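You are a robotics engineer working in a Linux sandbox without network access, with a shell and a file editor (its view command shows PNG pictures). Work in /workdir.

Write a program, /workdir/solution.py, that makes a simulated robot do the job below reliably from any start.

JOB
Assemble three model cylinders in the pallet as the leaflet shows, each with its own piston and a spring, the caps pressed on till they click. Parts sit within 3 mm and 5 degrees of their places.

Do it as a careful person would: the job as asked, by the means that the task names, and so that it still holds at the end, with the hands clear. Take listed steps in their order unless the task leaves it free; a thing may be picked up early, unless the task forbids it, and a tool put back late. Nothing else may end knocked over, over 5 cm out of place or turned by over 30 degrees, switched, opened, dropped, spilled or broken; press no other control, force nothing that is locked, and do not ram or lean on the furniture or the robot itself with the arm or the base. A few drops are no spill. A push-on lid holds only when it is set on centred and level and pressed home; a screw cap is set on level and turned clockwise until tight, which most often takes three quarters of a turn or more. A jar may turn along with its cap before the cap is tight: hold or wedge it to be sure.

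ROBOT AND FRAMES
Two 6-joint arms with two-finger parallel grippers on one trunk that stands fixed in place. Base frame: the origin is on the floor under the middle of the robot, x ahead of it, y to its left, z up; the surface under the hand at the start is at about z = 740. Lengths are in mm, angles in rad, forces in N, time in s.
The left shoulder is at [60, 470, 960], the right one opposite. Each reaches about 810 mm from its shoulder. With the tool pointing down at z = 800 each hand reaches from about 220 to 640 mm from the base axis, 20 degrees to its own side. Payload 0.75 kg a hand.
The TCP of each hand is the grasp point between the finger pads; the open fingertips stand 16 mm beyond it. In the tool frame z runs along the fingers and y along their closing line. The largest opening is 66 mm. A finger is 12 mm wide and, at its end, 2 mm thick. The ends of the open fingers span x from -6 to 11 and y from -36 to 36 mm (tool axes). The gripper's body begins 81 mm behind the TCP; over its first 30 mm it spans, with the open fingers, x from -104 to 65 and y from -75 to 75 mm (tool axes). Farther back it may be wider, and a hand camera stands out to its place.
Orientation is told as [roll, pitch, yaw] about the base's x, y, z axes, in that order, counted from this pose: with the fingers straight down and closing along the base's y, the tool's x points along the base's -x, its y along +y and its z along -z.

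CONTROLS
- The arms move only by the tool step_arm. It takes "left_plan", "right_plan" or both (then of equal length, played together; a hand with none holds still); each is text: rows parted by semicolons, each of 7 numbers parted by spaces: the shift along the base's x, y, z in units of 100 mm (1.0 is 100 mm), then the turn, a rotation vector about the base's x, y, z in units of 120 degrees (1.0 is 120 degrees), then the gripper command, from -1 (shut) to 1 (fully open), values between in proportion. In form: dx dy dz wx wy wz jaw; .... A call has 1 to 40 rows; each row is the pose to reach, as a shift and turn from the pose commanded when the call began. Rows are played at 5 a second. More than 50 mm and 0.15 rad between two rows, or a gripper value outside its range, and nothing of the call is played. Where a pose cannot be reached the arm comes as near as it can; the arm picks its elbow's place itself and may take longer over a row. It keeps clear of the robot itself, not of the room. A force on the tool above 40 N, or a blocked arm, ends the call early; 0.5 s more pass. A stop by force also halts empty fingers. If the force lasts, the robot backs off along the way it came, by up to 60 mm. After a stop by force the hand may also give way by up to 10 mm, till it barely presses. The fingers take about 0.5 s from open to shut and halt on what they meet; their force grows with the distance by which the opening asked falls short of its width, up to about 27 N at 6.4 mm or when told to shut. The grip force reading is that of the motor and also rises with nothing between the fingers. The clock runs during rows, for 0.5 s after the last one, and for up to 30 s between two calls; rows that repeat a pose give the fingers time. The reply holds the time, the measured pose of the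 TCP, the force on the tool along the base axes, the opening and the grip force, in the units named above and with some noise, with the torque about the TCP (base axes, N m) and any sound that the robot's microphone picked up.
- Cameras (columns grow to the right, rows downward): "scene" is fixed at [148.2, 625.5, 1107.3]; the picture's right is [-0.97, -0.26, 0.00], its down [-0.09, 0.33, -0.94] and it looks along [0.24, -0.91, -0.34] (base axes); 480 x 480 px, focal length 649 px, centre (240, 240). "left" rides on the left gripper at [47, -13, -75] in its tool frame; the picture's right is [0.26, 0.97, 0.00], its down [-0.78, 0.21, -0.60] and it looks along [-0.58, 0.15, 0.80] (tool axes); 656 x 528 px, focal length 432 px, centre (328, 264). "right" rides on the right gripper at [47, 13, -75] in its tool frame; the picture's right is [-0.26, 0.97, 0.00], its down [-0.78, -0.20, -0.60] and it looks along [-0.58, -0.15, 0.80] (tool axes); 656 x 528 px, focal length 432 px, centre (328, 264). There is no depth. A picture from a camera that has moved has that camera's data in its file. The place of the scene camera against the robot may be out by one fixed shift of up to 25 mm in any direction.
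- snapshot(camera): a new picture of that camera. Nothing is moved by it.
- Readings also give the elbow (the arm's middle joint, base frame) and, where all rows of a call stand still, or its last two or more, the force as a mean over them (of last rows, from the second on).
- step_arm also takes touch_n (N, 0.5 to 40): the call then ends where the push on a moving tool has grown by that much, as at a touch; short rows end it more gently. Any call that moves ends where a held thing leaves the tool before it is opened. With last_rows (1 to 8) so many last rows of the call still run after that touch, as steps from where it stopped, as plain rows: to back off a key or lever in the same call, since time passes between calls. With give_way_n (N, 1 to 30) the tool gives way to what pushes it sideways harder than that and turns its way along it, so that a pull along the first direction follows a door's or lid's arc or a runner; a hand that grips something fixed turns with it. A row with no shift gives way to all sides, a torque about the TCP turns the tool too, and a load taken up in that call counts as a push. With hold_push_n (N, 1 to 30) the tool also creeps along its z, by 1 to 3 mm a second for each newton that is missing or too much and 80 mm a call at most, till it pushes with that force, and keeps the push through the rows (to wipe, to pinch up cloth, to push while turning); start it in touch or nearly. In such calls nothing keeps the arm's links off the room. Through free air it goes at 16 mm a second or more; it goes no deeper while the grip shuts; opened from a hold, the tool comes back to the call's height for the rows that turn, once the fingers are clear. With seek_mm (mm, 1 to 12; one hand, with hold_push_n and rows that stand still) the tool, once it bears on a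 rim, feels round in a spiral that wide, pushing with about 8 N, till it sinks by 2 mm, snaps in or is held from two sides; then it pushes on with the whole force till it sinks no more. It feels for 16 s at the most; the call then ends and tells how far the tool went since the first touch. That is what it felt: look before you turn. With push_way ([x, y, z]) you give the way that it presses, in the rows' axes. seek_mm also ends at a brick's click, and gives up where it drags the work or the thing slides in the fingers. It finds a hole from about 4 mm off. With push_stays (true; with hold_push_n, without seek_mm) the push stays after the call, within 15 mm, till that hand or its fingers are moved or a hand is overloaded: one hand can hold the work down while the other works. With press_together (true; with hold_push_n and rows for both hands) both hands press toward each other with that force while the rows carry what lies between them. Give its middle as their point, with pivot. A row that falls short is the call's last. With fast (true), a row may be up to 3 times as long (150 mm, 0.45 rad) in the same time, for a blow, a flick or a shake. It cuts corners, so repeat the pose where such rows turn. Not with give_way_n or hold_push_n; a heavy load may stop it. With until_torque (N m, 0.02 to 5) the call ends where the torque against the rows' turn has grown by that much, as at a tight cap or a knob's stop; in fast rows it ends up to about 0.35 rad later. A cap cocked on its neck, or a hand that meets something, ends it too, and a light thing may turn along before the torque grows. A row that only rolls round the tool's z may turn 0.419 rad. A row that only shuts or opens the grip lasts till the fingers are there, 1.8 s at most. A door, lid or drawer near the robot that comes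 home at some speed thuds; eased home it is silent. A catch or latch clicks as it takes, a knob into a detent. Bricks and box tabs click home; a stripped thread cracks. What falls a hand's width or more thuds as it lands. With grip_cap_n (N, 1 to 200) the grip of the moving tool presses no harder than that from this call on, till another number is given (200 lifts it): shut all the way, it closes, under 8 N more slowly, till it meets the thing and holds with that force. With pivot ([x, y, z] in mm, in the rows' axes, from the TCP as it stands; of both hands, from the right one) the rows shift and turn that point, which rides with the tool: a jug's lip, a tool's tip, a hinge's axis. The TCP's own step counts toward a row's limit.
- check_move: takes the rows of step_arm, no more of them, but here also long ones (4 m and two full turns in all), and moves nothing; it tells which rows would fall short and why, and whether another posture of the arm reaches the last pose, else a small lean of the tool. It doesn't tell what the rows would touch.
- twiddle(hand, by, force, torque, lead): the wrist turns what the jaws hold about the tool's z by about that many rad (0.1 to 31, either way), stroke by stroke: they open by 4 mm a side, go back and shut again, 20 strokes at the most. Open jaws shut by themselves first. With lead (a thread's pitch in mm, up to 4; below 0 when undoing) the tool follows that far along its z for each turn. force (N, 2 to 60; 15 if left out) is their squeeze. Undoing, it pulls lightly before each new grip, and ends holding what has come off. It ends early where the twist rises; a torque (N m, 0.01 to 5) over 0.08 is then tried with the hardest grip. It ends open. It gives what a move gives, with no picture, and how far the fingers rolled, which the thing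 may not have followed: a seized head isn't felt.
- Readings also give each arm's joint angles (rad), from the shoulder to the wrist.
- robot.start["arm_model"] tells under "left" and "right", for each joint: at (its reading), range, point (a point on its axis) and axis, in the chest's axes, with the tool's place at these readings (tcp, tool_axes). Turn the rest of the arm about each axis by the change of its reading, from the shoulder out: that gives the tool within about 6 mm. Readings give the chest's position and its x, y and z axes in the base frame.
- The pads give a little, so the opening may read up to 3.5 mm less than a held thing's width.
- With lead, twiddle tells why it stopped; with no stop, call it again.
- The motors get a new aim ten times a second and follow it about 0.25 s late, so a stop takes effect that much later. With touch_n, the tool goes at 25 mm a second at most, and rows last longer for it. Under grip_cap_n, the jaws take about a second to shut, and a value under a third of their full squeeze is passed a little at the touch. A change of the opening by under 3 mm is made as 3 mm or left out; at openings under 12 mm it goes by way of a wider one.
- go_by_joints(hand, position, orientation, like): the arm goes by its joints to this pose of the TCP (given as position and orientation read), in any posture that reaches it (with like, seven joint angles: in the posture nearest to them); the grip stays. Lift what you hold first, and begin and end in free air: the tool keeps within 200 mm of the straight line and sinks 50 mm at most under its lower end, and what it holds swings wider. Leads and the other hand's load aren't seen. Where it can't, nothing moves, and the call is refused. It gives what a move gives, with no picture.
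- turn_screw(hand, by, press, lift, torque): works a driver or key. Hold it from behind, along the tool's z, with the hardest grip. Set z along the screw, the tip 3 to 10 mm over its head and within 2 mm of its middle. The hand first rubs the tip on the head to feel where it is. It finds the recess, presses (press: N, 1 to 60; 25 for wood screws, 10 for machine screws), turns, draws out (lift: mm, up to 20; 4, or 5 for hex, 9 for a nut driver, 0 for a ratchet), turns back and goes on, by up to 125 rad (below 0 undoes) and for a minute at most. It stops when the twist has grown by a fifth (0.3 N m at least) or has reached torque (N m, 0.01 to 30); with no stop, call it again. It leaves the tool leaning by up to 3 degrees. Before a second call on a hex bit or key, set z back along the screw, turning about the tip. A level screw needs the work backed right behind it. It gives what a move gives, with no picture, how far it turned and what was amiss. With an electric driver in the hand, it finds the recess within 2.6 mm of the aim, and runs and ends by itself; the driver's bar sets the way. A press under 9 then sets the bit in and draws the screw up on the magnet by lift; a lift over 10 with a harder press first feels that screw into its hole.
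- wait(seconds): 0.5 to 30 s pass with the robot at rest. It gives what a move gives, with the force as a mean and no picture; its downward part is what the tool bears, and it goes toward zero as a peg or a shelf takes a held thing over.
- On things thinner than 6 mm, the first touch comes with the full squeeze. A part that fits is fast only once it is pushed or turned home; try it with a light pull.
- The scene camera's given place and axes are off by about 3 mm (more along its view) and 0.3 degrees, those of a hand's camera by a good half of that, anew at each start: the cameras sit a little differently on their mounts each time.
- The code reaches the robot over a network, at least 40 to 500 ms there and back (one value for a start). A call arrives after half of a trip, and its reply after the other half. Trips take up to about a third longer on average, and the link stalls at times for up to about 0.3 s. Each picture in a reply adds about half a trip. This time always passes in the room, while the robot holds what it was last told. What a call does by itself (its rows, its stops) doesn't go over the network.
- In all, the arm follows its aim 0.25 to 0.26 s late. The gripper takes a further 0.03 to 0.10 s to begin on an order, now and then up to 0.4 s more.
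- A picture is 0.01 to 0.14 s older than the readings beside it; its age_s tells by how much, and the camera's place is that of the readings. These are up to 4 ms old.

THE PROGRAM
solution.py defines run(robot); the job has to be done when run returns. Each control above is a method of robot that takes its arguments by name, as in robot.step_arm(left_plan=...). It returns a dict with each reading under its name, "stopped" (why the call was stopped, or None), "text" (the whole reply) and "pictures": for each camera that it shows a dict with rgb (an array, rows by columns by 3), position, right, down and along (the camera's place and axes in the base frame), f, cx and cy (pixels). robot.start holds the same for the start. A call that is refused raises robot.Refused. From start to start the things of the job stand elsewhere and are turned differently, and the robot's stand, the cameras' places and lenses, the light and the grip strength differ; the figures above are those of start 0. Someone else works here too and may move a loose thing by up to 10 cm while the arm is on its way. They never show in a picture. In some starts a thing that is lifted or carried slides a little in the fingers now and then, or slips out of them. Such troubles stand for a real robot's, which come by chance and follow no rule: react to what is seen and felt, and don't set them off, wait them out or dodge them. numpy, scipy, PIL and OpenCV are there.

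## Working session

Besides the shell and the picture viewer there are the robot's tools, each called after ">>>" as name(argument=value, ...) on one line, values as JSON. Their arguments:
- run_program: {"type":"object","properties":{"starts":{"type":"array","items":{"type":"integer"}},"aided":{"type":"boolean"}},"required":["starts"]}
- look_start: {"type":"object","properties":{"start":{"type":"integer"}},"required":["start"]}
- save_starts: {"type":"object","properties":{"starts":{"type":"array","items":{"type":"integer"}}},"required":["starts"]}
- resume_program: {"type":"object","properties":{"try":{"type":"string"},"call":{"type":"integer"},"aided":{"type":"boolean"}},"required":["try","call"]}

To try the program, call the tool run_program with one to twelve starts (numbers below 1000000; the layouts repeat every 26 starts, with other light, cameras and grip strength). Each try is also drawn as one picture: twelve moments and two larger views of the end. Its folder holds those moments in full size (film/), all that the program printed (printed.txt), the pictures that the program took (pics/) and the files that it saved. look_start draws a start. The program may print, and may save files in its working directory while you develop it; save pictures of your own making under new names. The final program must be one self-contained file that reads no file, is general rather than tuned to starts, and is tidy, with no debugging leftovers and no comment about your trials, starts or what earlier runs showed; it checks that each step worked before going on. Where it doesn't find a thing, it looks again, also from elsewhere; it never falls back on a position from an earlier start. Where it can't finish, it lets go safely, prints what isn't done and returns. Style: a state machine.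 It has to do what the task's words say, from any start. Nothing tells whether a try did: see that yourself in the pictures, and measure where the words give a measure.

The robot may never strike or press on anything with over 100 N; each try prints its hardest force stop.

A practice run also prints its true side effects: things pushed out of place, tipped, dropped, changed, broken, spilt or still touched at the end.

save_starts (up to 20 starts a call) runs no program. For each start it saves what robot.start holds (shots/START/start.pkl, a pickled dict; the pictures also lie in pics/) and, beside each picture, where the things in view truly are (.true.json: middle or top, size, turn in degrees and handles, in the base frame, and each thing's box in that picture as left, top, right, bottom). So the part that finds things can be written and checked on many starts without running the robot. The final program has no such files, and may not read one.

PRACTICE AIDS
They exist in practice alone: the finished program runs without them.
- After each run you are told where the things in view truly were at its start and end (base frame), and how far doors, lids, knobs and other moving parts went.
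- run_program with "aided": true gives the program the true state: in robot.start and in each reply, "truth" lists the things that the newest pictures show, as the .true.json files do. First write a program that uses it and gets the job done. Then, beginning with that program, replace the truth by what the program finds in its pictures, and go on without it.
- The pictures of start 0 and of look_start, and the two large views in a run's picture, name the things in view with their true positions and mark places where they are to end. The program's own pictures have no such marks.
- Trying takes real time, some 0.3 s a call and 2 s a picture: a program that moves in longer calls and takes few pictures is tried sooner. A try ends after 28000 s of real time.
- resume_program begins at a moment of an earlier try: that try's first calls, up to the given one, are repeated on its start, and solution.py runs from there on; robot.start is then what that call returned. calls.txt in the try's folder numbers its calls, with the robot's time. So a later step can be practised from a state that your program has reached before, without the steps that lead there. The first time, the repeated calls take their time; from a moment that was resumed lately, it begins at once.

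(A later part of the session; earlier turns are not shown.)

```bash
cd /workdir; wc -l src/*.py dev/hook.py; cat dev/build.sh; cat src/a_geom.py
```

```text
  326 src/a_geom.py
  354 src/b_vision.py
  281 src/c_arm.py
  254 src/d_bench.py
  625 src/e_job.py
  111 dev/hook.py
 1951 total
#!/bin/bash
# build.sh [extra files]: solution.py = src + extras
cd /workdir && cat src/*.py "$@" > solution.py && python3 -c "import ast;ast.parse(open('solution.py').read())" && wc -l solution.py
"""Assembles three model cylinders (body, piston, spring, cap) in the pallet.

The arms' readings are some degrees off and their joints stick, so:
  * every hand picture is fitted to the known outlines of the things in view, and a
    Kalman filter learns from that both where the things are and how the arms err;
  * every fine move ends in a fading shake of the joints, which frees them of friction.
Lengths are in mm, angles in rad unless a name or comment says otherwise.
"""
from collections import namedtuple
from copy import copy

import cv2
import numpy as np
from scipy.optimize import least_squares
from scipy.spatial.transform import Rotation

TABLE = 740.0
UP = np.array([0.0, 0.0, 1.0])
TOOL_DOWN = np.diag([-1.0, 1.0, -1.0])
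SIDES = ("left", "right")


# ---------------------------------------------------------------- rigid motions

def turn(vector):
    return cv2.Rodrigues(np.asarray(vector, float))[0]


def turn_between(first, second):
    return Rotation.from_matrix(second[:3, :3] @ first[:3, :3].T).as_rotvec()


def frame(position=(0, 0, 0), axes=np.eye(3)):
    pose = np.eye(4)
    pose[:3, :3], pose[:3, 3] = axes, position
    return pose


def squared(axes):
    u, _, v = np.linalg.svd(axes)
    return u @ v


def carry(pose, points):
    return np.asarray(points, float) @ pose[:3, :3].T + pose[:3, 3]


def carry_back(pose, points):
    return (np.asarray(points, float) - pose[:3, 3]) @ pose[:3, :3]


def nudged(pose, twist):
    """The pose shifted by twist[:3] and turned about its own origin by twist[3:]."""
    return frame(pose[:3, 3] + twist[:3], turn(twist[3:]) @ pose[:3, :3])


def shifted(pose, shift):
    return frame(pose[:3, 3] + shift, pose[:3, :3])


def raised(pose, height):
    return shifted(pose, UP * height)


def twist_between(first, second):
    return np.r_[second[:3, 3] - first[:3, 3], turn_between(first, second)]


def lever(offset):
    """Restates a twist for a point that lies at this offset."""
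    matrix = np.eye(6)
    matrix[:3, 3:] = np.cross(np.eye(3), offset).T
    return matrix


def both(axes):
    return np.kron(np.eye(2), axes)


def unit(vectors):
    return vectors / (np.linalg.norm(vectors, axis=-1, keepdims=True) + 1e-12)


def grid(reach, step):
    """Level shifts on a square grid."""
    steps = np.arange(-int(reach / step), int(reach / step) + 1) * step
    x, y = np.meshgrid(steps, steps)
    return np.c_[x.ravel(), y.ravel(), np.zeros(x.size)]


def level_distance(first, second):
    return float(np.linalg.norm((first - second)[:2]))


def slant(pose):
    """Degrees between a pose's z and the vertical."""
    return float(np.degrees(np.arccos(np.clip(pose[2, 2], -1, 1))))


# ---------------------------------------------------------------- shapes
# A shape gives its outline as seen from an eye (points, tangents and weights, in its own
# frame, which stands on the middle of its foot), a patch, its solid, and hulls that hold all
# its edges. A weight below zero marks a point that tells only which way the edges near it run.

# Points of one colour, the share of them that should show it, and a gain for a faint outline.
Patch = namedtuple("Patch", "points colour needed gain", defaults=(0.6, 1.0))


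def ring(radius, z, step, weight=1.0, centre=(0, 0)):
    count = int(np.clip(2 * np.pi * radius / step, 10, 72))
    angle = np.arange(count) * 2 * np.pi / count
    cos, sin = np.cos(angle), np.sin(angle)
    return np.c_[centre[0] + radius * cos, centre[1] + radius * sin, np.full(count, z),
                 -sin, cos, np.zeros(count), np.full(count, weight)]


def line(start, end, step, weight=1.0):
    start, end = np.array(start, float), np.array(end, float)
    count = int(np.clip(np.linalg.norm(end - start) / step, 2, 40))
    part = (np.arange(count)[:, None] + 0.5) / count
    return np.c_[start + (end - start) * part, np.tile(unit(end - start), (count, 1)),
                 np.full(count, weight)]


def flanks(radius, low, high, eye, step, weight=1.0):
    bearing = np.arctan2(eye[1], eye[0])
    spread = np.arccos(min(1.0, radius / max(np.hypot(eye[0], eye[1]), 1e-6)))
    feet = [(radius * np.cos(a), radius * np.sin(a)) for a in (bearing - spread, bearing + spread)]
    return np.vstack([line((*foot, low), (*foot, high), step, weight) for foot in feet])


def rectangle(half_x, half_y, z, step, weight=1.0, centre=(0, 0)):
    corners = [(centre[0] + a * half_x, centre[1] + b * half_y, z)
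               for a, b in ((-1, -1), (1, -1), (1, 1), (-1, 1), (-1, -1))]
    return np.vstack([line(a, b, step, weight) for a, b in zip(corners, corners[1:])])


def walls(*boxes):
    """For each of four sides, its corners on all of the rectangles (half_x, half_y, z)."""
    corners = np.array([(-1, -1, 1), (1, -1, 1), (1, 1, 1), (-1, 1, 1), (-1, -1, 1)])
    return [np.vstack([corners[side:side + 2] * box for box in boxes]) for side in range(4)]


def facing(curve, eye):
    """Which points of an anticlockwise level curve have their outer side toward the eye."""
    outward = np.c_[curve[:, 4], -curve[:, 3]]
    return ((eye[:2] - curve[:, :2]) * outward).sum(1) > 0


class Round:
    """A turned part: rings (radius, z, weight) and tubes (inner, outer, low, high)."""
    yaws = (0.0,)

    def __init__(self, kind, colour, rings, tubes, face, core, rests):
        self.kind, self.colour, self.rings, self.tubes = kind, colour, rings, tubes
        self.rests = np.array(rests)    # the slants, in degrees, at which it rests on a flat
        self.radius = max(tube[1] for tube in tubes)
        self.height = max(tube[3] for tube in tubes)
        self.middle, self.reach = UP * self.height / 2, np.hypot(self.radius, self.height)
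        self.face, self.core = (np.vstack([ring(r, z, r / 2.5)[:, :3] for r, z in circles])
                                for circles in (face, core))
        self.hulls = [np.vstack([ring(outer, z, 6)[:, :3] for z in ends]) for _, outer, *ends in tubes]
        # Poses over a spot on the ground: as it is laid out, and as it may lie after a fall.
        self.stances = [frame(), frame(UP * Tray.POST)] if kind == "cap" else [frame()]
        self.tumbles = self.stances[1:]
        for tilt in np.radians([*rests, *(tilt for tilt in np.arange(22, 170, 22.5)
                                          if abs(tilt - self.rests).min() > 10)]):
            for azimuth in np.linspace(0, 2 * np.pi, 1 + int(19.5 * np.sin(tilt)), endpoint=False):
                axes = turn(UP * azimuth) @ turn([0, tilt, 0])
                self.tumbles.append(frame(np.r_[-axes[:2] @ self.middle, -self.lowest(axes[2, 2])], axes))

    def rise(self, eye):
        return unit(eye - self.middle)[2]

    def patch(self, eye):
        return Patch(self.face if self.rise(eye) > 0.5 else self.core, self.colour)

    def lowest(self, rise):
        """The height of its lowest point over its foot's middle, if its axis rises by so much."""
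        return min(z * rise - outer * np.sqrt(max(0.0, 1 - rise ** 2))
                   for _, outer, *ends in self.tubes for z in ends)

    def outline(self, eye, step):
        curves = [ring(r, z, step, weight) for r, z, weight in self.rings]
        return curves + [flanks(outer, low + 0.5, high - 0.5, eye, step)
                         for _, outer, low, high in self.tubes if high - low > 8]

    def solid(self, points, margin):
        radius, z = np.hypot(points[..., 0], points[..., 1]), points[..., 2]
        inside = np.zeros(z.shape, bool)
        for inner, outer, low, high in self.tubes:
            inside |= ((radius >= (inner - margin if inner else 0)) & (radius < outer + margin)
                       & (z > low - margin) & (z < high + margin))
        return inside

    def distance(self, points):
        radius, z = np.hypot(points[..., 0], points[..., 1]), points[..., 2]
        return np.min([np.maximum(np.maximum(radius - outer, inner - radius - 99 * (inner == 0)),
                                  np.maximum(z - high, low - z))
                       for inner, outer, low, high in self.tubes], axis=0)


class Spring(Round):
    """Only the outermost edges of the wire are used, so the coils' turn doesn't matter."""
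    COIL, WIRE = 7.3, 0.6

    def __init__(self):
        super().__init__("spring", "wire", [], [(6.7, 7.9, 0, 20)], [(self.COIL, 19.4)],
                         [(7, z) for z in (1, 7, 13, 19)], (0, 90))
        self.tumbles = [pose for pose in self.tumbles if slant(pose) < 50 or abs(slant(pose) - 90) < 1]

    def patch(self, eye):
        if self.rise(eye) > 0.7:
            return Patch(self.face, self.colour)
        return Patch(self.core, self.colour, 0.95 if np.linalg.norm(eye) > 130 else 0.6, 1.5)

    def outline(self, eye, step):
        curves, rise = [flanks(self.radius, 2, 18, eye, step, 0.7)], self.rise(eye)
        if abs(rise) < 0.7:
            coils = np.vstack([ring(self.COIL, z, step / 1.5, -1) for z in (4.5, 8.2, 11.8, 15.5)])
            curves.append(coils[coils[:, :2] @ unit(eye[:2]) > 0.8 * self.COIL])
        for z, near in ((self.WIRE, rise > 0), (self.height - self.WIRE, rise <= 0)):
            wire = ring(self.COIL, z, step / 1.5)
            across = unit(np.cross(wire[:, 3:6], eye - wire[:, :3]))
            across *= np.sign((across[:, :2] * wire[:, :2]).sum(1))[:, None]
            outer, inner = wire.copy(), wire.copy()
            outer[:, :3] += self.WIRE * across
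            inner[:, :3] -= self.WIRE * across
            toward = facing(wire, eye)
            curves += [outer[toward]] if near else [outer[~toward], inner]
        return curves

    def solid(self, points, margin):
        return super().solid(points, margin) & (margin > 0)


class Tray:
    kind, half, height, floor, reach = "tray", (74.7, 92.2), 12.0, 5.0, 120.0
    yaws, stances = np.radians(np.arange(-30, 31, 3)), [frame(UP * z) for z in (-14, 0, 14)]
    hulls = walls((*half, 0), (*half, height), (half[0] - 4, half[1] - 4, floor))
    POST = 10.0     # the caps are laid out on posts of this height, the springs on low pins

    def __init__(self, colour):
        self.colour = colour
        self.posts = [(x, y, radius, self.floor + height) for y in (-55, 0, 55) if colour == "green"
                      for x, radius, height in ((33, 12, self.POST), (33, 4, 14), (-33, 6, 4))]

    def patch(self, eye):
        return Patch(rectangle(self.half[0] - 9, self.half[1] - 9, self.floor, 14)[:, :3], self.colour)

    def outline(self, eye, step):
        rim = rectangle(*self.half, self.height, 1.5 * step)
        near = facing(rim, eye)
        foot = rim[near] * [1, 1, 0, 1, 1, 1, 0.3]
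        return [rim[~near], foot]

    def solid(self, points, margin):
        x, y, z = np.abs(points[..., 0]), np.abs(points[..., 1]), points[..., 2]
        beyond = np.maximum(x - self.half[0], y - self.half[1])
        return (beyond < margin) & (beyond > -3) & (z < self.height + margin)

    def distance(self, points):
        beyond = (np.abs(points[..., :2]) - self.half).max(-1)
        return np.min([np.maximum(np.abs(beyond + 1.5) - 1.5, points[..., 2] - self.height)]
                      + [np.maximum(np.hypot(points[..., 0] - x, points[..., 1] - y) - radius, points[..., 2] - top)
                         for x, y, radius, top in self.posts], axis=0)

    def top(self, points):
        return self.floor * (np.abs(points[..., :2]) < self.half).all(-1)


class Pallet:
    kind, half, height, reach = "pallet", (50.0, 112.0), 24.0, 125.0
    block, base, floor = (36.0, 100.0), 10.0, 15.0
    pockets, mark_x = (64.0, 0.0, -64.0), -43.0
    yaws, stances = np.radians(np.arange(-21, 22, 3)), [frame()]
    hulls = walls((*half, 0), (*half, base), (*block, height)) + [
        ring(21.5, 24, 6, 1, (0, y))[:, :3] for y in pockets]

    def patch(self, eye):
        return Patch(np.zeros((0, 3)), None)

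    def outline(self, eye, step):
        curves = [rectangle(*self.block, self.height, 1.5 * step, 0.7),
                  rectangle(*self.half, self.base, 1.5 * step, 0.5)]
        mouths = np.vstack([ring(21.45, self.height, step, 1, (0, y)) for y in self.pockets])
        throats = np.vstack([ring(20.4, self.height - 1, step, 0.7, (0, y)) for y in self.pockets])
        marks = np.vstack([rectangle(4, 15, self.base + 0.3, step, 1, (self.mark_x, y))
                           for y in self.pockets])
        return curves + [mouths, throats[~facing(throats, eye)], marks]

    def solid(self, points, margin):
        margin = min(margin, 0.0)
        x, y, z = np.abs(points[..., 0]), np.abs(points[..., 1]), points[..., 2]
        pocket = np.hypot(x, np.minimum(y, np.abs(y - self.pockets[0]))) < 20.9 - margin
        return ((x < self.block[0] + margin) & (y < self.block[1] + margin)
                & (z < self.height + margin) & ~(pocket & (z > self.floor)))

    def distance(self, points):
        return np.minimum((np.abs(points) - (*self.block, self.height)).max(-1),
                          (np.abs(points) - (*self.half, self.base)).max(-1))

    def top(self, points):
        level = np.abs(points[..., :2])
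        return np.where((level < self.block).all(-1), self.height, self.base * (level < self.half).all(-1))


def body(colour, bore):
    return Round("body", colour,
                 [(19.9, 24.8, 1), (15.5, 25, 0.7), (bore + 0.4, 20.5, 0.7), (19.9, 0.2, 0.7)],
                 [(15.2, 20, 0, 25), (bore, 19, 0, 21), (0, 19, 0, 2)],
                 [(17.7, 25)], [(14, 4), (14, 16)], (0, 90, 180))


def piston(colour, radius):
    return Round("piston", colour,
                 [(3.9, 18.9, 1), (radius, 2.9, 0.7), (radius, 0.2, 1)],
                 [(0, radius, 0, 3), (0, 4, 2, 19)],
                 [(2, 19), (radius - 1.5, 3)], [(1.5, 6), (1.5, 11), (1.5, 16), (radius - 3, 1.5)],
                 (0, 90 + np.degrees(np.arctan2(radius - 4, 16))))


def cap():
    return Round("cap", "cyan",
                 [(19.9, 8.9, 1), (4.2, 9, 0.7), (19.9, 4.1, 0.7), (14.9, 0.1, 1), (4.2, 0, 0.5)],
                 [(4.2, 20, 4, 9), (4.2, 15, 0, 5)], [(10, 9), (16, 9)], [(10, 4), (16, 6.5)], (0, 180))
```

```bash
cd /workdir; cat src/e_job.py | head -520
```

```text
# ---------------------------------------------------------------- the job

CARRY = 803.0                           # whatever hangs lowest on a hand travels at this height
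# Leans of the fingers against a part's axis: those with which it can be fitted, and all others.
LEANS = list(np.radians([10, 5, 15, 20, 0, 24, 28]))
STEEP = sorted(np.radians([*range(-175, 0, 5), *range(35, 181, 5)]), key=lambda lean: abs(lean - 0.13))
SWINGS = np.radians(np.arange(-90, 91, 15))
HELD = np.array([0.8, 0.8, 0.4, 0.015, 0.015, 0.0])      # doubt about a part just gripped
SEATED = np.array([0.3, 0.3, 0.3, 0.005, 0.005, 0.0])    # about one in its pocket or bore
PERCHED = np.array([0.8, 0.8, 1.5, 0.03, 0.03, 0.0])     # about a cap
AIMS = np.array([[0, 0, 0], [0, 0, 0], [-1, 0, 0], [1, 0, 0], [0, 1, 0], [0, -1, 0]])
MOST_SETBACKS = 14                      # for one part

# For each kind: how far below its top the fingertips grip, the width there, and from what slant
# (degrees) it rocks back upright; then the height of its foot over its host's: at the mouth,
# when it has entered, when it is let go, and at home.
Handling = namedtuple("Handling", "bite width rocks mouth entered release home")
HANDLING = {"body": Handling(12.0, 40.0, 40, 24.0, 22.0, 13.5, 15.0),
            "piston": Handling(7.0, 8.0, 32, 21.0, 18.8, 14.5, 2.0),
            "spring": Handling(6.0, 15.8, 20, 21.0, 18.8, 13.5, 5.0),
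            "cap": Handling(3.5, 40.0, 68, 25.0, 24.8, 24.8, 21.0)}
CAP_ON_SPRING = 24.0


class Unfinished(Exception):
    """The present step cannot be done."""


def handling(part):
    return HANDLING[part.shape.kind]


def pointing(point, target, heading, lean):
    """The tool's pose that has a point of the tool at target."""
    axes = tool_axes(heading, lean)
    return frame(target - axes @ point, axes)


def placing(held, foot, heading):
    """The tool's pose that stands a part, held so in the tool frame, upright at foot."""
    axes = tool_axes(heading, 0)
    axis = axes @ held[:3, 2]
    axes = turn(unit(np.cross(axis, UP)) * np.arccos(np.clip(axis[2], -1, 1))) @ axes
    return frame(foot - axes @ held[:3, 3], axes)


def lean_in(held):
    """The fingers' lean against the axis of a part that is held so."""
    return np.arctan2(-held[0, 2], -held[2, 2])


class Job:
    """The state machine: each state is a method that returns the next one."""

    def __init__(self, robot):
        self.bench = bench = Bench()
        self.arms = {side: Arm(side, robot, bench) for side in SIDES}
        self.hosts = {part: bench.pallet for part in bench.bodies}
        for parts in (bench.pistons, bench.springs, bench.caps):
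            self.hosts.update(zip(parts, bench.bodies))
        self.done, self.failed = [], {}
        self.part = self.lean = self.spin = self.heading = self.opening = None
        self.takers = None      # if the part is to be put down: the arms that must then reach it
        self.arm = self.arms["left"]
        self.setbacks = self.misses = self.presses = self.clicks = 0

    def run(self):
        state = self.survey
        while state is not None:
            try:
                state = state()
            except Interrupted:
                self.setbacks += 1
                state = self.recover if self.setbacks < 2 * MOST_SETBACKS else self.report
            except Unfinished as reason:
                self.failed.setdefault(self.part, str(reason))
                state = self.give_up

    def setback(self, reason):
        self.setbacks += 1
        if self.setbacks > MOST_SETBACKS and self.part not in self.failed:
            raise Unfinished(reason)

    # ------------------------------------------------------------ moves

    def fly(self, arm, pose):
        """Takes the hand over everything on the table to a pose; the other hand makes way."""
        for other in self.arms.values():
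            if other is not arm:
                self.park(other)
        self.go_over(arm, pose)

    def park(self, arm):
        pose = frame([350, 0.92 * arm.shoulder[1], 930], tool_axes(0, 0))
        if np.linalg.norm(arm.goal[:3, 3] - pose[:3, 3]) > 40:
            self.go_over(arm, pose)

    def go_over(self, arm, pose):
        hanging = np.vstack([TIP, HAND] + [carry(thing.local, hull) for thing in self.bench.things
                                           if thing.holder is arm for hull in thing.shape.hulls])
        stops = [pose]
        if np.linalg.norm((twist_between(arm.goal, pose) * METRIC)[[0, 1, 3, 4, 5]]) > 15:
            first, last = (raised(end, max(0, CARRY - carry(end, hanging)[:, 2].min())) for end in (arm.goal, pose))
            stops = [first] * (first[2, 3] > arm.goal[2, 3] + 3) + arm.detour(first, last)
            stops += [last] * (last[2, 3] > pose[2, 3] + 3) + [pose]
        arm.travel(*stops)

    def inspect(self, arms, point, distance, swing=0.0):
        """Looks at a point from about this far, with the first of the arms that can."""
        spot = np.array([47, 0, -75]) + distance * unit(np.array([-0.42, 0, 0.9]))
        for lean in np.radians([0, 10, 20, 30]):
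            for arm in arms:
                pose = pointing(spot, point, arm.bearing(point) + swing * np.sign(arm.shoulder[1]), lean)
                if (pose[0, 3] > 265 and arm.reaches(pose, 0.35)
                        and (distance > 200 or self.bench.room(pose, WIDE, []) > 4)):
                    arm.opening = WIDE
                    self.fly(arm, pose)
                    return arm, *self.bench.look(arm)
        return None, None, set()

    def let_go(self, opening=None):
        """Opens just enough to clear the part (higher up, if the fingers jam) and draws back."""
        arm, opening = self.arm, opening or handling(self.part).width + 6
        for _ in range(3):
            arm.grip(opening)
            if arm.gap > opening - 1.5:
                break
            arm.grip(opening - 4)
            arm.ease(raised(arm.goal, 3))
        self.draw_back()

    def draw_back(self):
        arm = self.arm
        arm.travel(raised(arm.goal, 22), stride=10)
        arm.opening = WIDE
        arm.travel(shifted(arm.goal, arm.goal[:3, :3] @ [5, 0, -20]))

    def holds(self):
        return abs(self.arm.gap + 1.3 - handling(self.part).width) < 3.0

    def sees_held(self, picture):
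        """Measures anew how the part sits in the fingers, between which it can slide and pivot."""
        axes = self.arm.pose()[:3, :3]
        shifts = grid(10, 0.7)[:, [0, 2, 1]] @ axes.T
        turns = np.outer(np.radians(np.arange(-35, 36, 5)), axes[:, 1])
        return self.bench.reconsider(picture, self.arm, self.part, shifts, turns) > SEEN

    # ------------------------------------------------------------ plans

    def nearest(self, point):
        return sorted(self.arms.values(), key=lambda arm: np.linalg.norm(arm.shoulder - point))

    def loose_parts(self):
        return [part for part in self.hosts if part not in self.done and part.holder is None]

    def seat(self, height):
        """The point on the axis of the part's place, this high over its host's foot."""
        shape = self.part.shape
        y = self.bench.pockets[shape.colour] if shape.kind == "body" else 0
        return carry(self.hosts[self.part].pose(), [0, y, 0]) + UP * height

    def height(self):
        return (self.part.place() - self.seat(0))[2]

    def easiest(self, arm, poses, opening, skipped, bend, margin=1.0):
        """The key of the pose that is in reach and leaves the hand most room, or None."""
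        options = []
        for key, pose in poses.items():
            heading = np.arctan2(-pose[0, 1], pose[1, 1])
            swing = (heading - arm.bearing(pose[:3, 3]) + np.pi) % (2 * np.pi) - np.pi
            if abs(swing) < 1.75 and pose[0, 3] > 245 and slant(pose) > 125:
                room = self.bench.room(pose, opening, skipped)
                if room > margin:
                    options.append((abs(swing) + 0.2 * abs(heading) + 3 * abs(pose[2, 1])
                                    + 0.06 * max(0, 6 - room) ** 2, key))
        return next((key for _, key in sorted(options)
                     if arm.reaches(poses[key], bend) and arm.reaches(raised(poses[key], 50), bend)), None)

    def gripping(self, spin, lean):
        """The tool's pose that grips the part, and how far it had to rise to clear the ground.

        Spin and lean count in the part's frame, as if it stood upright.
        """
        part, how = self.part, handling(self.part)
        pad = TIP - [0, 0, 1.0 if abs(lean) < 0.55 else 3.0]
        pose = part.pose() @ pointing(pad, UP * (part.shape.height - how.bite + 1), spin, lean)
        corners = carry(pose, [TIP + [x, y * (how.width / 2 + 5), 0] for x in (-3.5, 3.5) for y in (-1, 1)])
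        rise = max(0.0, self.bench.ground(part.middle()[None])[0] + 0.7 - corners[:, 2].min())
        return raised(pose, rise), rise

    def pick_spin(self, arm, lean, opening, bend, margin):
        pose = self.part.pose()
        ahead = (unit((pose[:3, 3] - arm.shoulder) * [1, 1, 0]) + 20 * UP * (slant(pose) > 3)) @ pose[:3, :3]
        grips = {spin: self.gripping(spin, lean)
                 for spin in np.arctan2(ahead[1], ahead[0]) + np.radians(np.arange(0, 360, 15))}
        return self.easiest(arm, {spin: tool for spin, (tool, rise) in grips.items() if rise < 3},
                            opening, [self.part], bend, margin)

    def place_heading(self, arm, held, bend):
        foot = self.seat(handling(self.part).release)
        return self.easiest(arm, {heading: placing(held, foot, heading) for heading in arm.bearing(foot) + SWINGS},
                            handling(self.part).width + 6, [self.part, self.hosts[self.part]], bend)

    def route(self, leans, margin, fitting):
        """An arm, lean and opening with which the part can be picked, and fitted if that is asked."""
        part = self.part
        for opening in handling(part).width + np.array([12, 6]):
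            for lean in leans:
                held = np.linalg.inv(self.gripping(0, lean)[0]) @ part.pose()
                for arm in self.nearest(part.place()):
                    if (self.pick_spin(arm, lean, opening, 0.5, margin) is not None
                            and (not fitting or self.place_heading(arm, held, 0.6) is not None)):
                        return arm, lean, opening
        return None

    def setting_down(self):
        """The tool's pose that leaves the held part on a free place, as upright and low as can be."""
        part, arm, bench, how = self.part, self.arm, self.bench, handling(self.part)
        spots, leans, options = bench.free_spots(part), [], []
        stretch = np.max([np.linalg.norm(spots - taker.shoulder, axis=1) for taker in self.takers], axis=0)
        chosen = []
        for index in np.argsort(stretch):
            if len(chosen) < 14 and all(level_distance(spots[index], spots[other]) > 35 for other in chosen):
                chosen.append(index)
        for lean in [lean_in(part.local), *np.radians(np.arange(-85, 86, 5))]:
            tool = pointing(carry(part.local, part.shape.middle), np.zeros(3), 0, lean)
            pose = tool @ part.local
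            tool = raised(tool, -pose[2, 3] - part.shape.lowest(pose[2, 2]))
            fall = max(0, 10 - carry(tool, HAND)[:, 2].min(), 1 - carry(tool, [TIP, TOE])[:, 2].min())
            tilt = slant(pose) / how.rocks
            leans.append((fall / 25 + 2 * tilt + 8 * np.clip(tilt - 1, 0, 0.4), lean, raised(tool, fall)))
        for cost, lean, tool in sorted(leans, key=lambda option: option[:2])[:6]:
            for index in chosen:
                for swing in SWINGS:
                    pose = frame(spots[index], turn(UP * (arm.bearing(spots[index]) + swing))) @ tool
                    options += [(cost + stretch[index] / 100 + 0.3 * abs(swing) + rise / 12, raised(pose, rise))
                                for rise in (0, 14, 32)]
        for _, pose in sorted(options, key=lambda option: option[0]):
            if bench.room(pose, how.width + 6, [part]) > 2 and arm.reaches(pose, 0.45):
                return pose
        raise Unfinished("there is no free place to put it down")

    # ------------------------------------------------------------ states: finding

    def survey(self):
        """Finds the trays and the parts in them."""
        bench = self.bench
        for colour, arm in zip(("blue", "green"), self.arms.values()):
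            tray, side = bench.trays[colour], np.sign(arm.shoulder[1])
            for x, y in ((420, 230), (420, 380), (420, 90), (540, 200), (540, 380), (340, 230)):
                point = np.array([x, side * y, TABLE])
                picture = self.inspect([arm], point, 360)[1]
                if picture and bench.find_fixture(picture, arm, tray, point, 170):
                    break
            else:
                raise Unfinished("the %s is not to be seen" % tray.name)
            arm.settle(arm.goal)
            for distance, swing in ((280, 0), (240, 0.5), (240, -0.5), (300, 0.9), (300, -0.9)):
                if swing < 0 and all(part.local is not None for part in bench.stock[colour]):
                    break
                _, picture, seen = self.inspect([arm], tray.place(), distance, swing)
                if picture:
                    bench.take_stock(picture, arm, seen, tray.place(), 100, bench.stock[colour])
        return self.find_pallet

    def find_pallet(self):
        """Finds the pallet, and from its marks which pocket takes which body."""
        bench = self.bench
        middle = np.mean([tray.place() for tray in bench.trays.values()], axis=0)
        for y, distance, swing in ((0, 300, 0.4), (0, 260, -0.2), (0, 340, 0.8), (0, 340, -0.6),
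                                   (100, 340, 0), (-100, 340, 0)):
            point = middle + [0, y, 0]
            arm, picture, seen = self.inspect(self.nearest(point), point, distance, swing)
            if picture and (bench.pallet in seen or bench.find_fixture(picture, arm, bench.pallet, point, 110)):
                bench.read_marks(picture, arm)
                if bench.pockets:
                    bench.centre = bench.pallet.place().copy()
                    return self.choose
        raise Unfinished("the pallet and its marks are not to be seen")

    def choose(self):
        """Takes up the leaflet's next step: the bodies, then pistons, springs and caps."""
        parts = list(self.hosts)
        for index, part in enumerate(parts):
            if (part not in self.done and part not in self.failed
                    and all(earlier in self.done for earlier in parts[index % 3:index:3])):
                self.part, self.setbacks, self.misses, self.presses = part, 0, 0, 0
                return self.plan
        return self.finish

    def hunt(self):
        """Looks for the part round its last place, and then all over the table."""
        bench, part = self.bench, self.part
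        self.setback("it is never where it seemed to be")
        part.forget()
        points = [fixture.place() for fixture in bench.fixtures]
        points += [bench.centre + [x, y, 0] for x in (-130, 20) for y in range(-480, 481, 160)]
        last = points[0] if part.last_place is None else np.r_[part.last_place[:2], TABLE]
        points.sort(key=lambda point: level_distance(point, last))
        views = [(last, swing) for swing in (0, 0.8, -0.8)] + [(point, swing) for swing in (0, 0.8) for point in points]
        others = [other for other in self.loose_parts() if other is not part]
        for point, swing in views:
            arm, picture, seen = self.inspect(self.nearest(point), point, 250, swing)
            if picture:
                bench.take_stock(picture, arm, seen, point, 140, others)
                if bench.find_fallen(picture, arm, part, point, 110):
                    return self.examine
        raise Unfinished("it is nowhere to be seen")

    def examine(self):
        """Looks from close by at how a part lies that may have fallen."""
        bench, part = self.bench, self.part
        part.forget()
        point = part.last_place
        for distance, swing in ((165, 0.3), (165, -0.6), (210, 0.9)):
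            arm, picture, _ = self.inspect(self.nearest(point), point, distance, swing)
            if picture and bench.find_fallen(picture, arm, part, point, 20):
                return self.plan
        part.refuted += [point, point]
        return self.hunt

    # ------------------------------------------------------------ states: fetching

    def plan(self):
        """Chooses the grip. A part that can't be fitted with any is first stood on the table."""
        if self.part.local is None:
            return self.hunt
        self.takers, route = None, self.route(LEANS, 1.0, True)
        if route is None:
            self.setback("it is out of reach")
            route = self.route(LEANS + STEEP, 1.0, False) or self.route(LEANS + STEEP, -2.5, False)
            if route is None:
                raise Unfinished("it is out of the fingers' reach")
            self.takers = list(self.arms.values()) if route[1] in LEANS else [route[0]]
        self.arm, self.lean, self.opening = route
        return self.approach

    def find_grip(self, bend):
        for margin in (1.0, -2.5):
            self.spin = self.pick_spin(self.arm, self.lean, self.opening, bend, margin)
            if self.spin is not None:
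                return True
        return False

    def approach(self):
        """Looks at the part from where the hand will come in."""
        part, arm, bench = self.part, self.arm, self.bench
        self.find_grip(0.5)
        grip = self.gripping(self.spin, self.lean)[0]
        view = shifted(grip, grip[:3, :3] @ [10, 0, -60])
        arm.opening = WIDE
        self.fly(arm, raised(view, max(0, CARRY - 10 - carry(view, TIP)[2])))
        picture, seen = bench.look(arm)
        if part not in seen and not bench.find_fallen(picture, arm, part, part.middle(), 10, least=0.4):
            part.refuted.append(part.middle())
            return self.hunt
        if self.find_grip(0.35):
            return self.pick
        self.setback("it is out of the fingers' reach")
        return self.plan

    def pick(self):
        """Grips the part across its axis."""
        part, arm, bench = self.part, self.arm, self.bench
        arm.opening = self.opening
        grip = self.gripping(self.spin, self.lean)[0]
        top = part.place()[2] - part.shape.lowest(-part.pose()[2, 2])
        way = unit(UP - grip[2, 1] * grip[:3, 1])
        above = shifted(grip, way * (top + 9 - carry(grip, TIP)[2]) / way[2])
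        self.go_over(arm, above)
        arm.settle(above)
        if part not in bench.look(arm)[1] and not self.setbacks:
            return self.hunt
        grip = self.gripping(self.spin, self.lean)[0]
        arm.ease(grip, 1.3)
        for _ in range(2):
            if np.linalg.norm(arm.pose()[:3, 3] - grip[:3, 3]) > 1.0:
                arm.settle(grip, 1.4)
        arm.grip(0)
        if not self.holds():
            part.refuted.append(part.middle())
            self.let_go(self.opening if arm.gap < self.opening - 6 else WIDE)
            return self.hunt
        held = np.linalg.inv(arm.pose()) @ part.pose()
        held[1, 3] -= carry(held, UP * (part.shape.height - handling(part).bite))[1]
        bench.put(part, arm.pose() @ held, HELD, arm)
        part.refuted = []
        return self.lift

    def lift(self):
        arm = self.arm
        arm.travel(raised(arm.goal, 25), stride=10)
        if not self.holds():
            return self.recover
        self.sees_held(self.bench.look(arm)[0])
        return self.set_down if self.takers else self.bring

    def bring(self):
        """Carries the part to over its place, and looks at both."""
        part, arm, bench = self.part, self.arm, self.bench
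        if not self.can_fit():
            return self.put_aside
        self.fly(arm, placing(part.local, self.seat(handling(part).mouth + 27), self.heading))
        if not self.holds():
            return self.recover
        picture, seen = bench.look(arm)
        if not self.sees_held(picture):
            return self.put_aside
        if self.hosts[part] not in seen and bench.pallet not in seen:
            self.setback("the pallet is not to be seen")
            arm.travel(raised(arm.goal, 90))
            picture, seen = bench.look(arm)
            if bench.pallet not in seen:
                bench.find_fixture(picture, arm, bench.pallet, bench.pallet.place(), 110)
            return self.bring
        return self.align

    def can_fit(self):
        """Whether the part, as it now sits in the fingers, can be put in its place."""
        self.heading = self.place_heading(self.arm, self.part.local, 0.3)
        return self.heading is not None and -5 < np.degrees(lean_in(self.part.local)) < 36

    def put_aside(self):
        """A part that sits badly in the fingers is put down, to be gripped anew."""
        self.setback("it would not stay straight in the fingers")
        self.takers = [self.arm]
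        return self.set_down

    def set_down(self):
        """Stands the part on a free place, or lets it rock upright there."""
        part, arm, bench = self.part, self.arm, self.bench
        self.fly(arm, raised(self.setting_down(), 25))
        self.sees_held(bench.look(arm)[0])
        pose = self.setting_down()
        self.go_over(arm, raised(pose, 8))
        arm.settle(raised(pose, 8))
        if not self.holds():
            return self.recover
        arm.ease(raised(pose, -1), 1.3)
        ground = bench.ground(part.middle()[None])[0]
        stands = slant(part.pose()) < 6 and part.place()[2] < ground + 4
        bench.put(part, frame(np.r_[part.middle()[:2], ground]), STANDING / [15, 15, 1, 1, 1, 1])
        self.let_go()
        bench.look(arm)
        return self.choose if part in self.failed else self.plan if stands else self.examine

    # ------------------------------------------------------------ states: fitting

    def aimed(self, height):
        """The tool's pose that has the part at this height on its axis; after misses, beside it."""
        return placing(self.part.local, self.seat(height) + 0.8 * AIMS[self.misses % len(AIMS)], self.heading)

    def align(self):
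        """Brings the part to rest just over the mouth, by eye."""
        part, arm, bench = self.part, self.arm, self.bench
        if not self.can_fit():
            return self.put_aside
        hover = handling(part).mouth + 5
        self.go_over(arm, self.aimed(hover + 3))
        for attempt in range(4):
            arm.settle(self.aimed(hover))
            if not self.holds():
                return self.recover
            if not self.sees_held(bench.look(arm)[0]):
                break
            miss = twist_between(arm.pose(), self.aimed(hover))
            if np.linalg.norm(miss[:2]) < 1.1 + 0.3 * attempt and np.linalg.norm(miss[3:]) < 0.03:
                return self.insert
            if np.linalg.norm(miss * METRIC) > 12:
                break
        self.setback("it could not be lined up")
        return self.bring

    def insert(self):
        """Lowers the part lightly into the mouth, rubs it over the rim if need be, and leads it down."""
        arm, how = self.arm, handling(self.part)
        inward = -unit((self.seat(0) - arm.shoulder) * [1, 1, 0])
        arm.goal = self.aimed(how.mouth + 5)
        arm.travel(self.aimed(how.entered - 3), stride=1.2)
        for pull in (2.5, 0.0):
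            if self.height() > how.entered:
                arm.ease(shifted(self.aimed(how.entered - 2.5), pull * inward), 1.4)
        if self.height() > how.entered or level_distance(self.part.place(), self.seat(0)) > 3.0:
            self.misses += 1
            self.setback("it would not go in")
            arm.travel(self.aimed(how.mouth + 7), stride=5)
            return self.align
        if how.release < how.entered:
            arm.ease(placing(self.part.local, self.seat(how.release), self.heading), 1.3)
        return self.release

    def seat_part(self):
        """Takes it that the part has come to rest in its place, till a look tells better."""
        part, self.clicks = self.part, self.arm.clicks
        if part.shape.kind == "cap":
            self.bench.put(part, frame(self.seat(CAP_ON_SPRING)), PERCHED, self.hosts[part])
        else:
            self.bench.put(part, frame(self.seat(handling(part).home)), SEATED, self.hosts[part])

    def release(self):
        self.seat_part()
        self.let_go()
        return self.verify

    def verify(self):
        """Looks whether the part sits in its place. One that hangs on the rim is picked again."""
        part, arm, bench = self.part, self.arm, self.bench
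        how = handling(part)
        shifts = np.vstack([grid(5, 1.0) + UP * rise for rise in np.arange(-3, how.mouth - how.home + 5, 1.5)])
        turns = grid(0.2, 0.2)
        for swing in (None, 0.6, -0.6):
            if swing is None:
                picture = bench.look(arm)[0]
            else:
                picture = self.inspect([arm], self.seat(how.mouth), 130, swing)[1]
            if picture and bench.reconsider(picture, arm, part, shifts, turns) > FOUND:
                break
        else:
```

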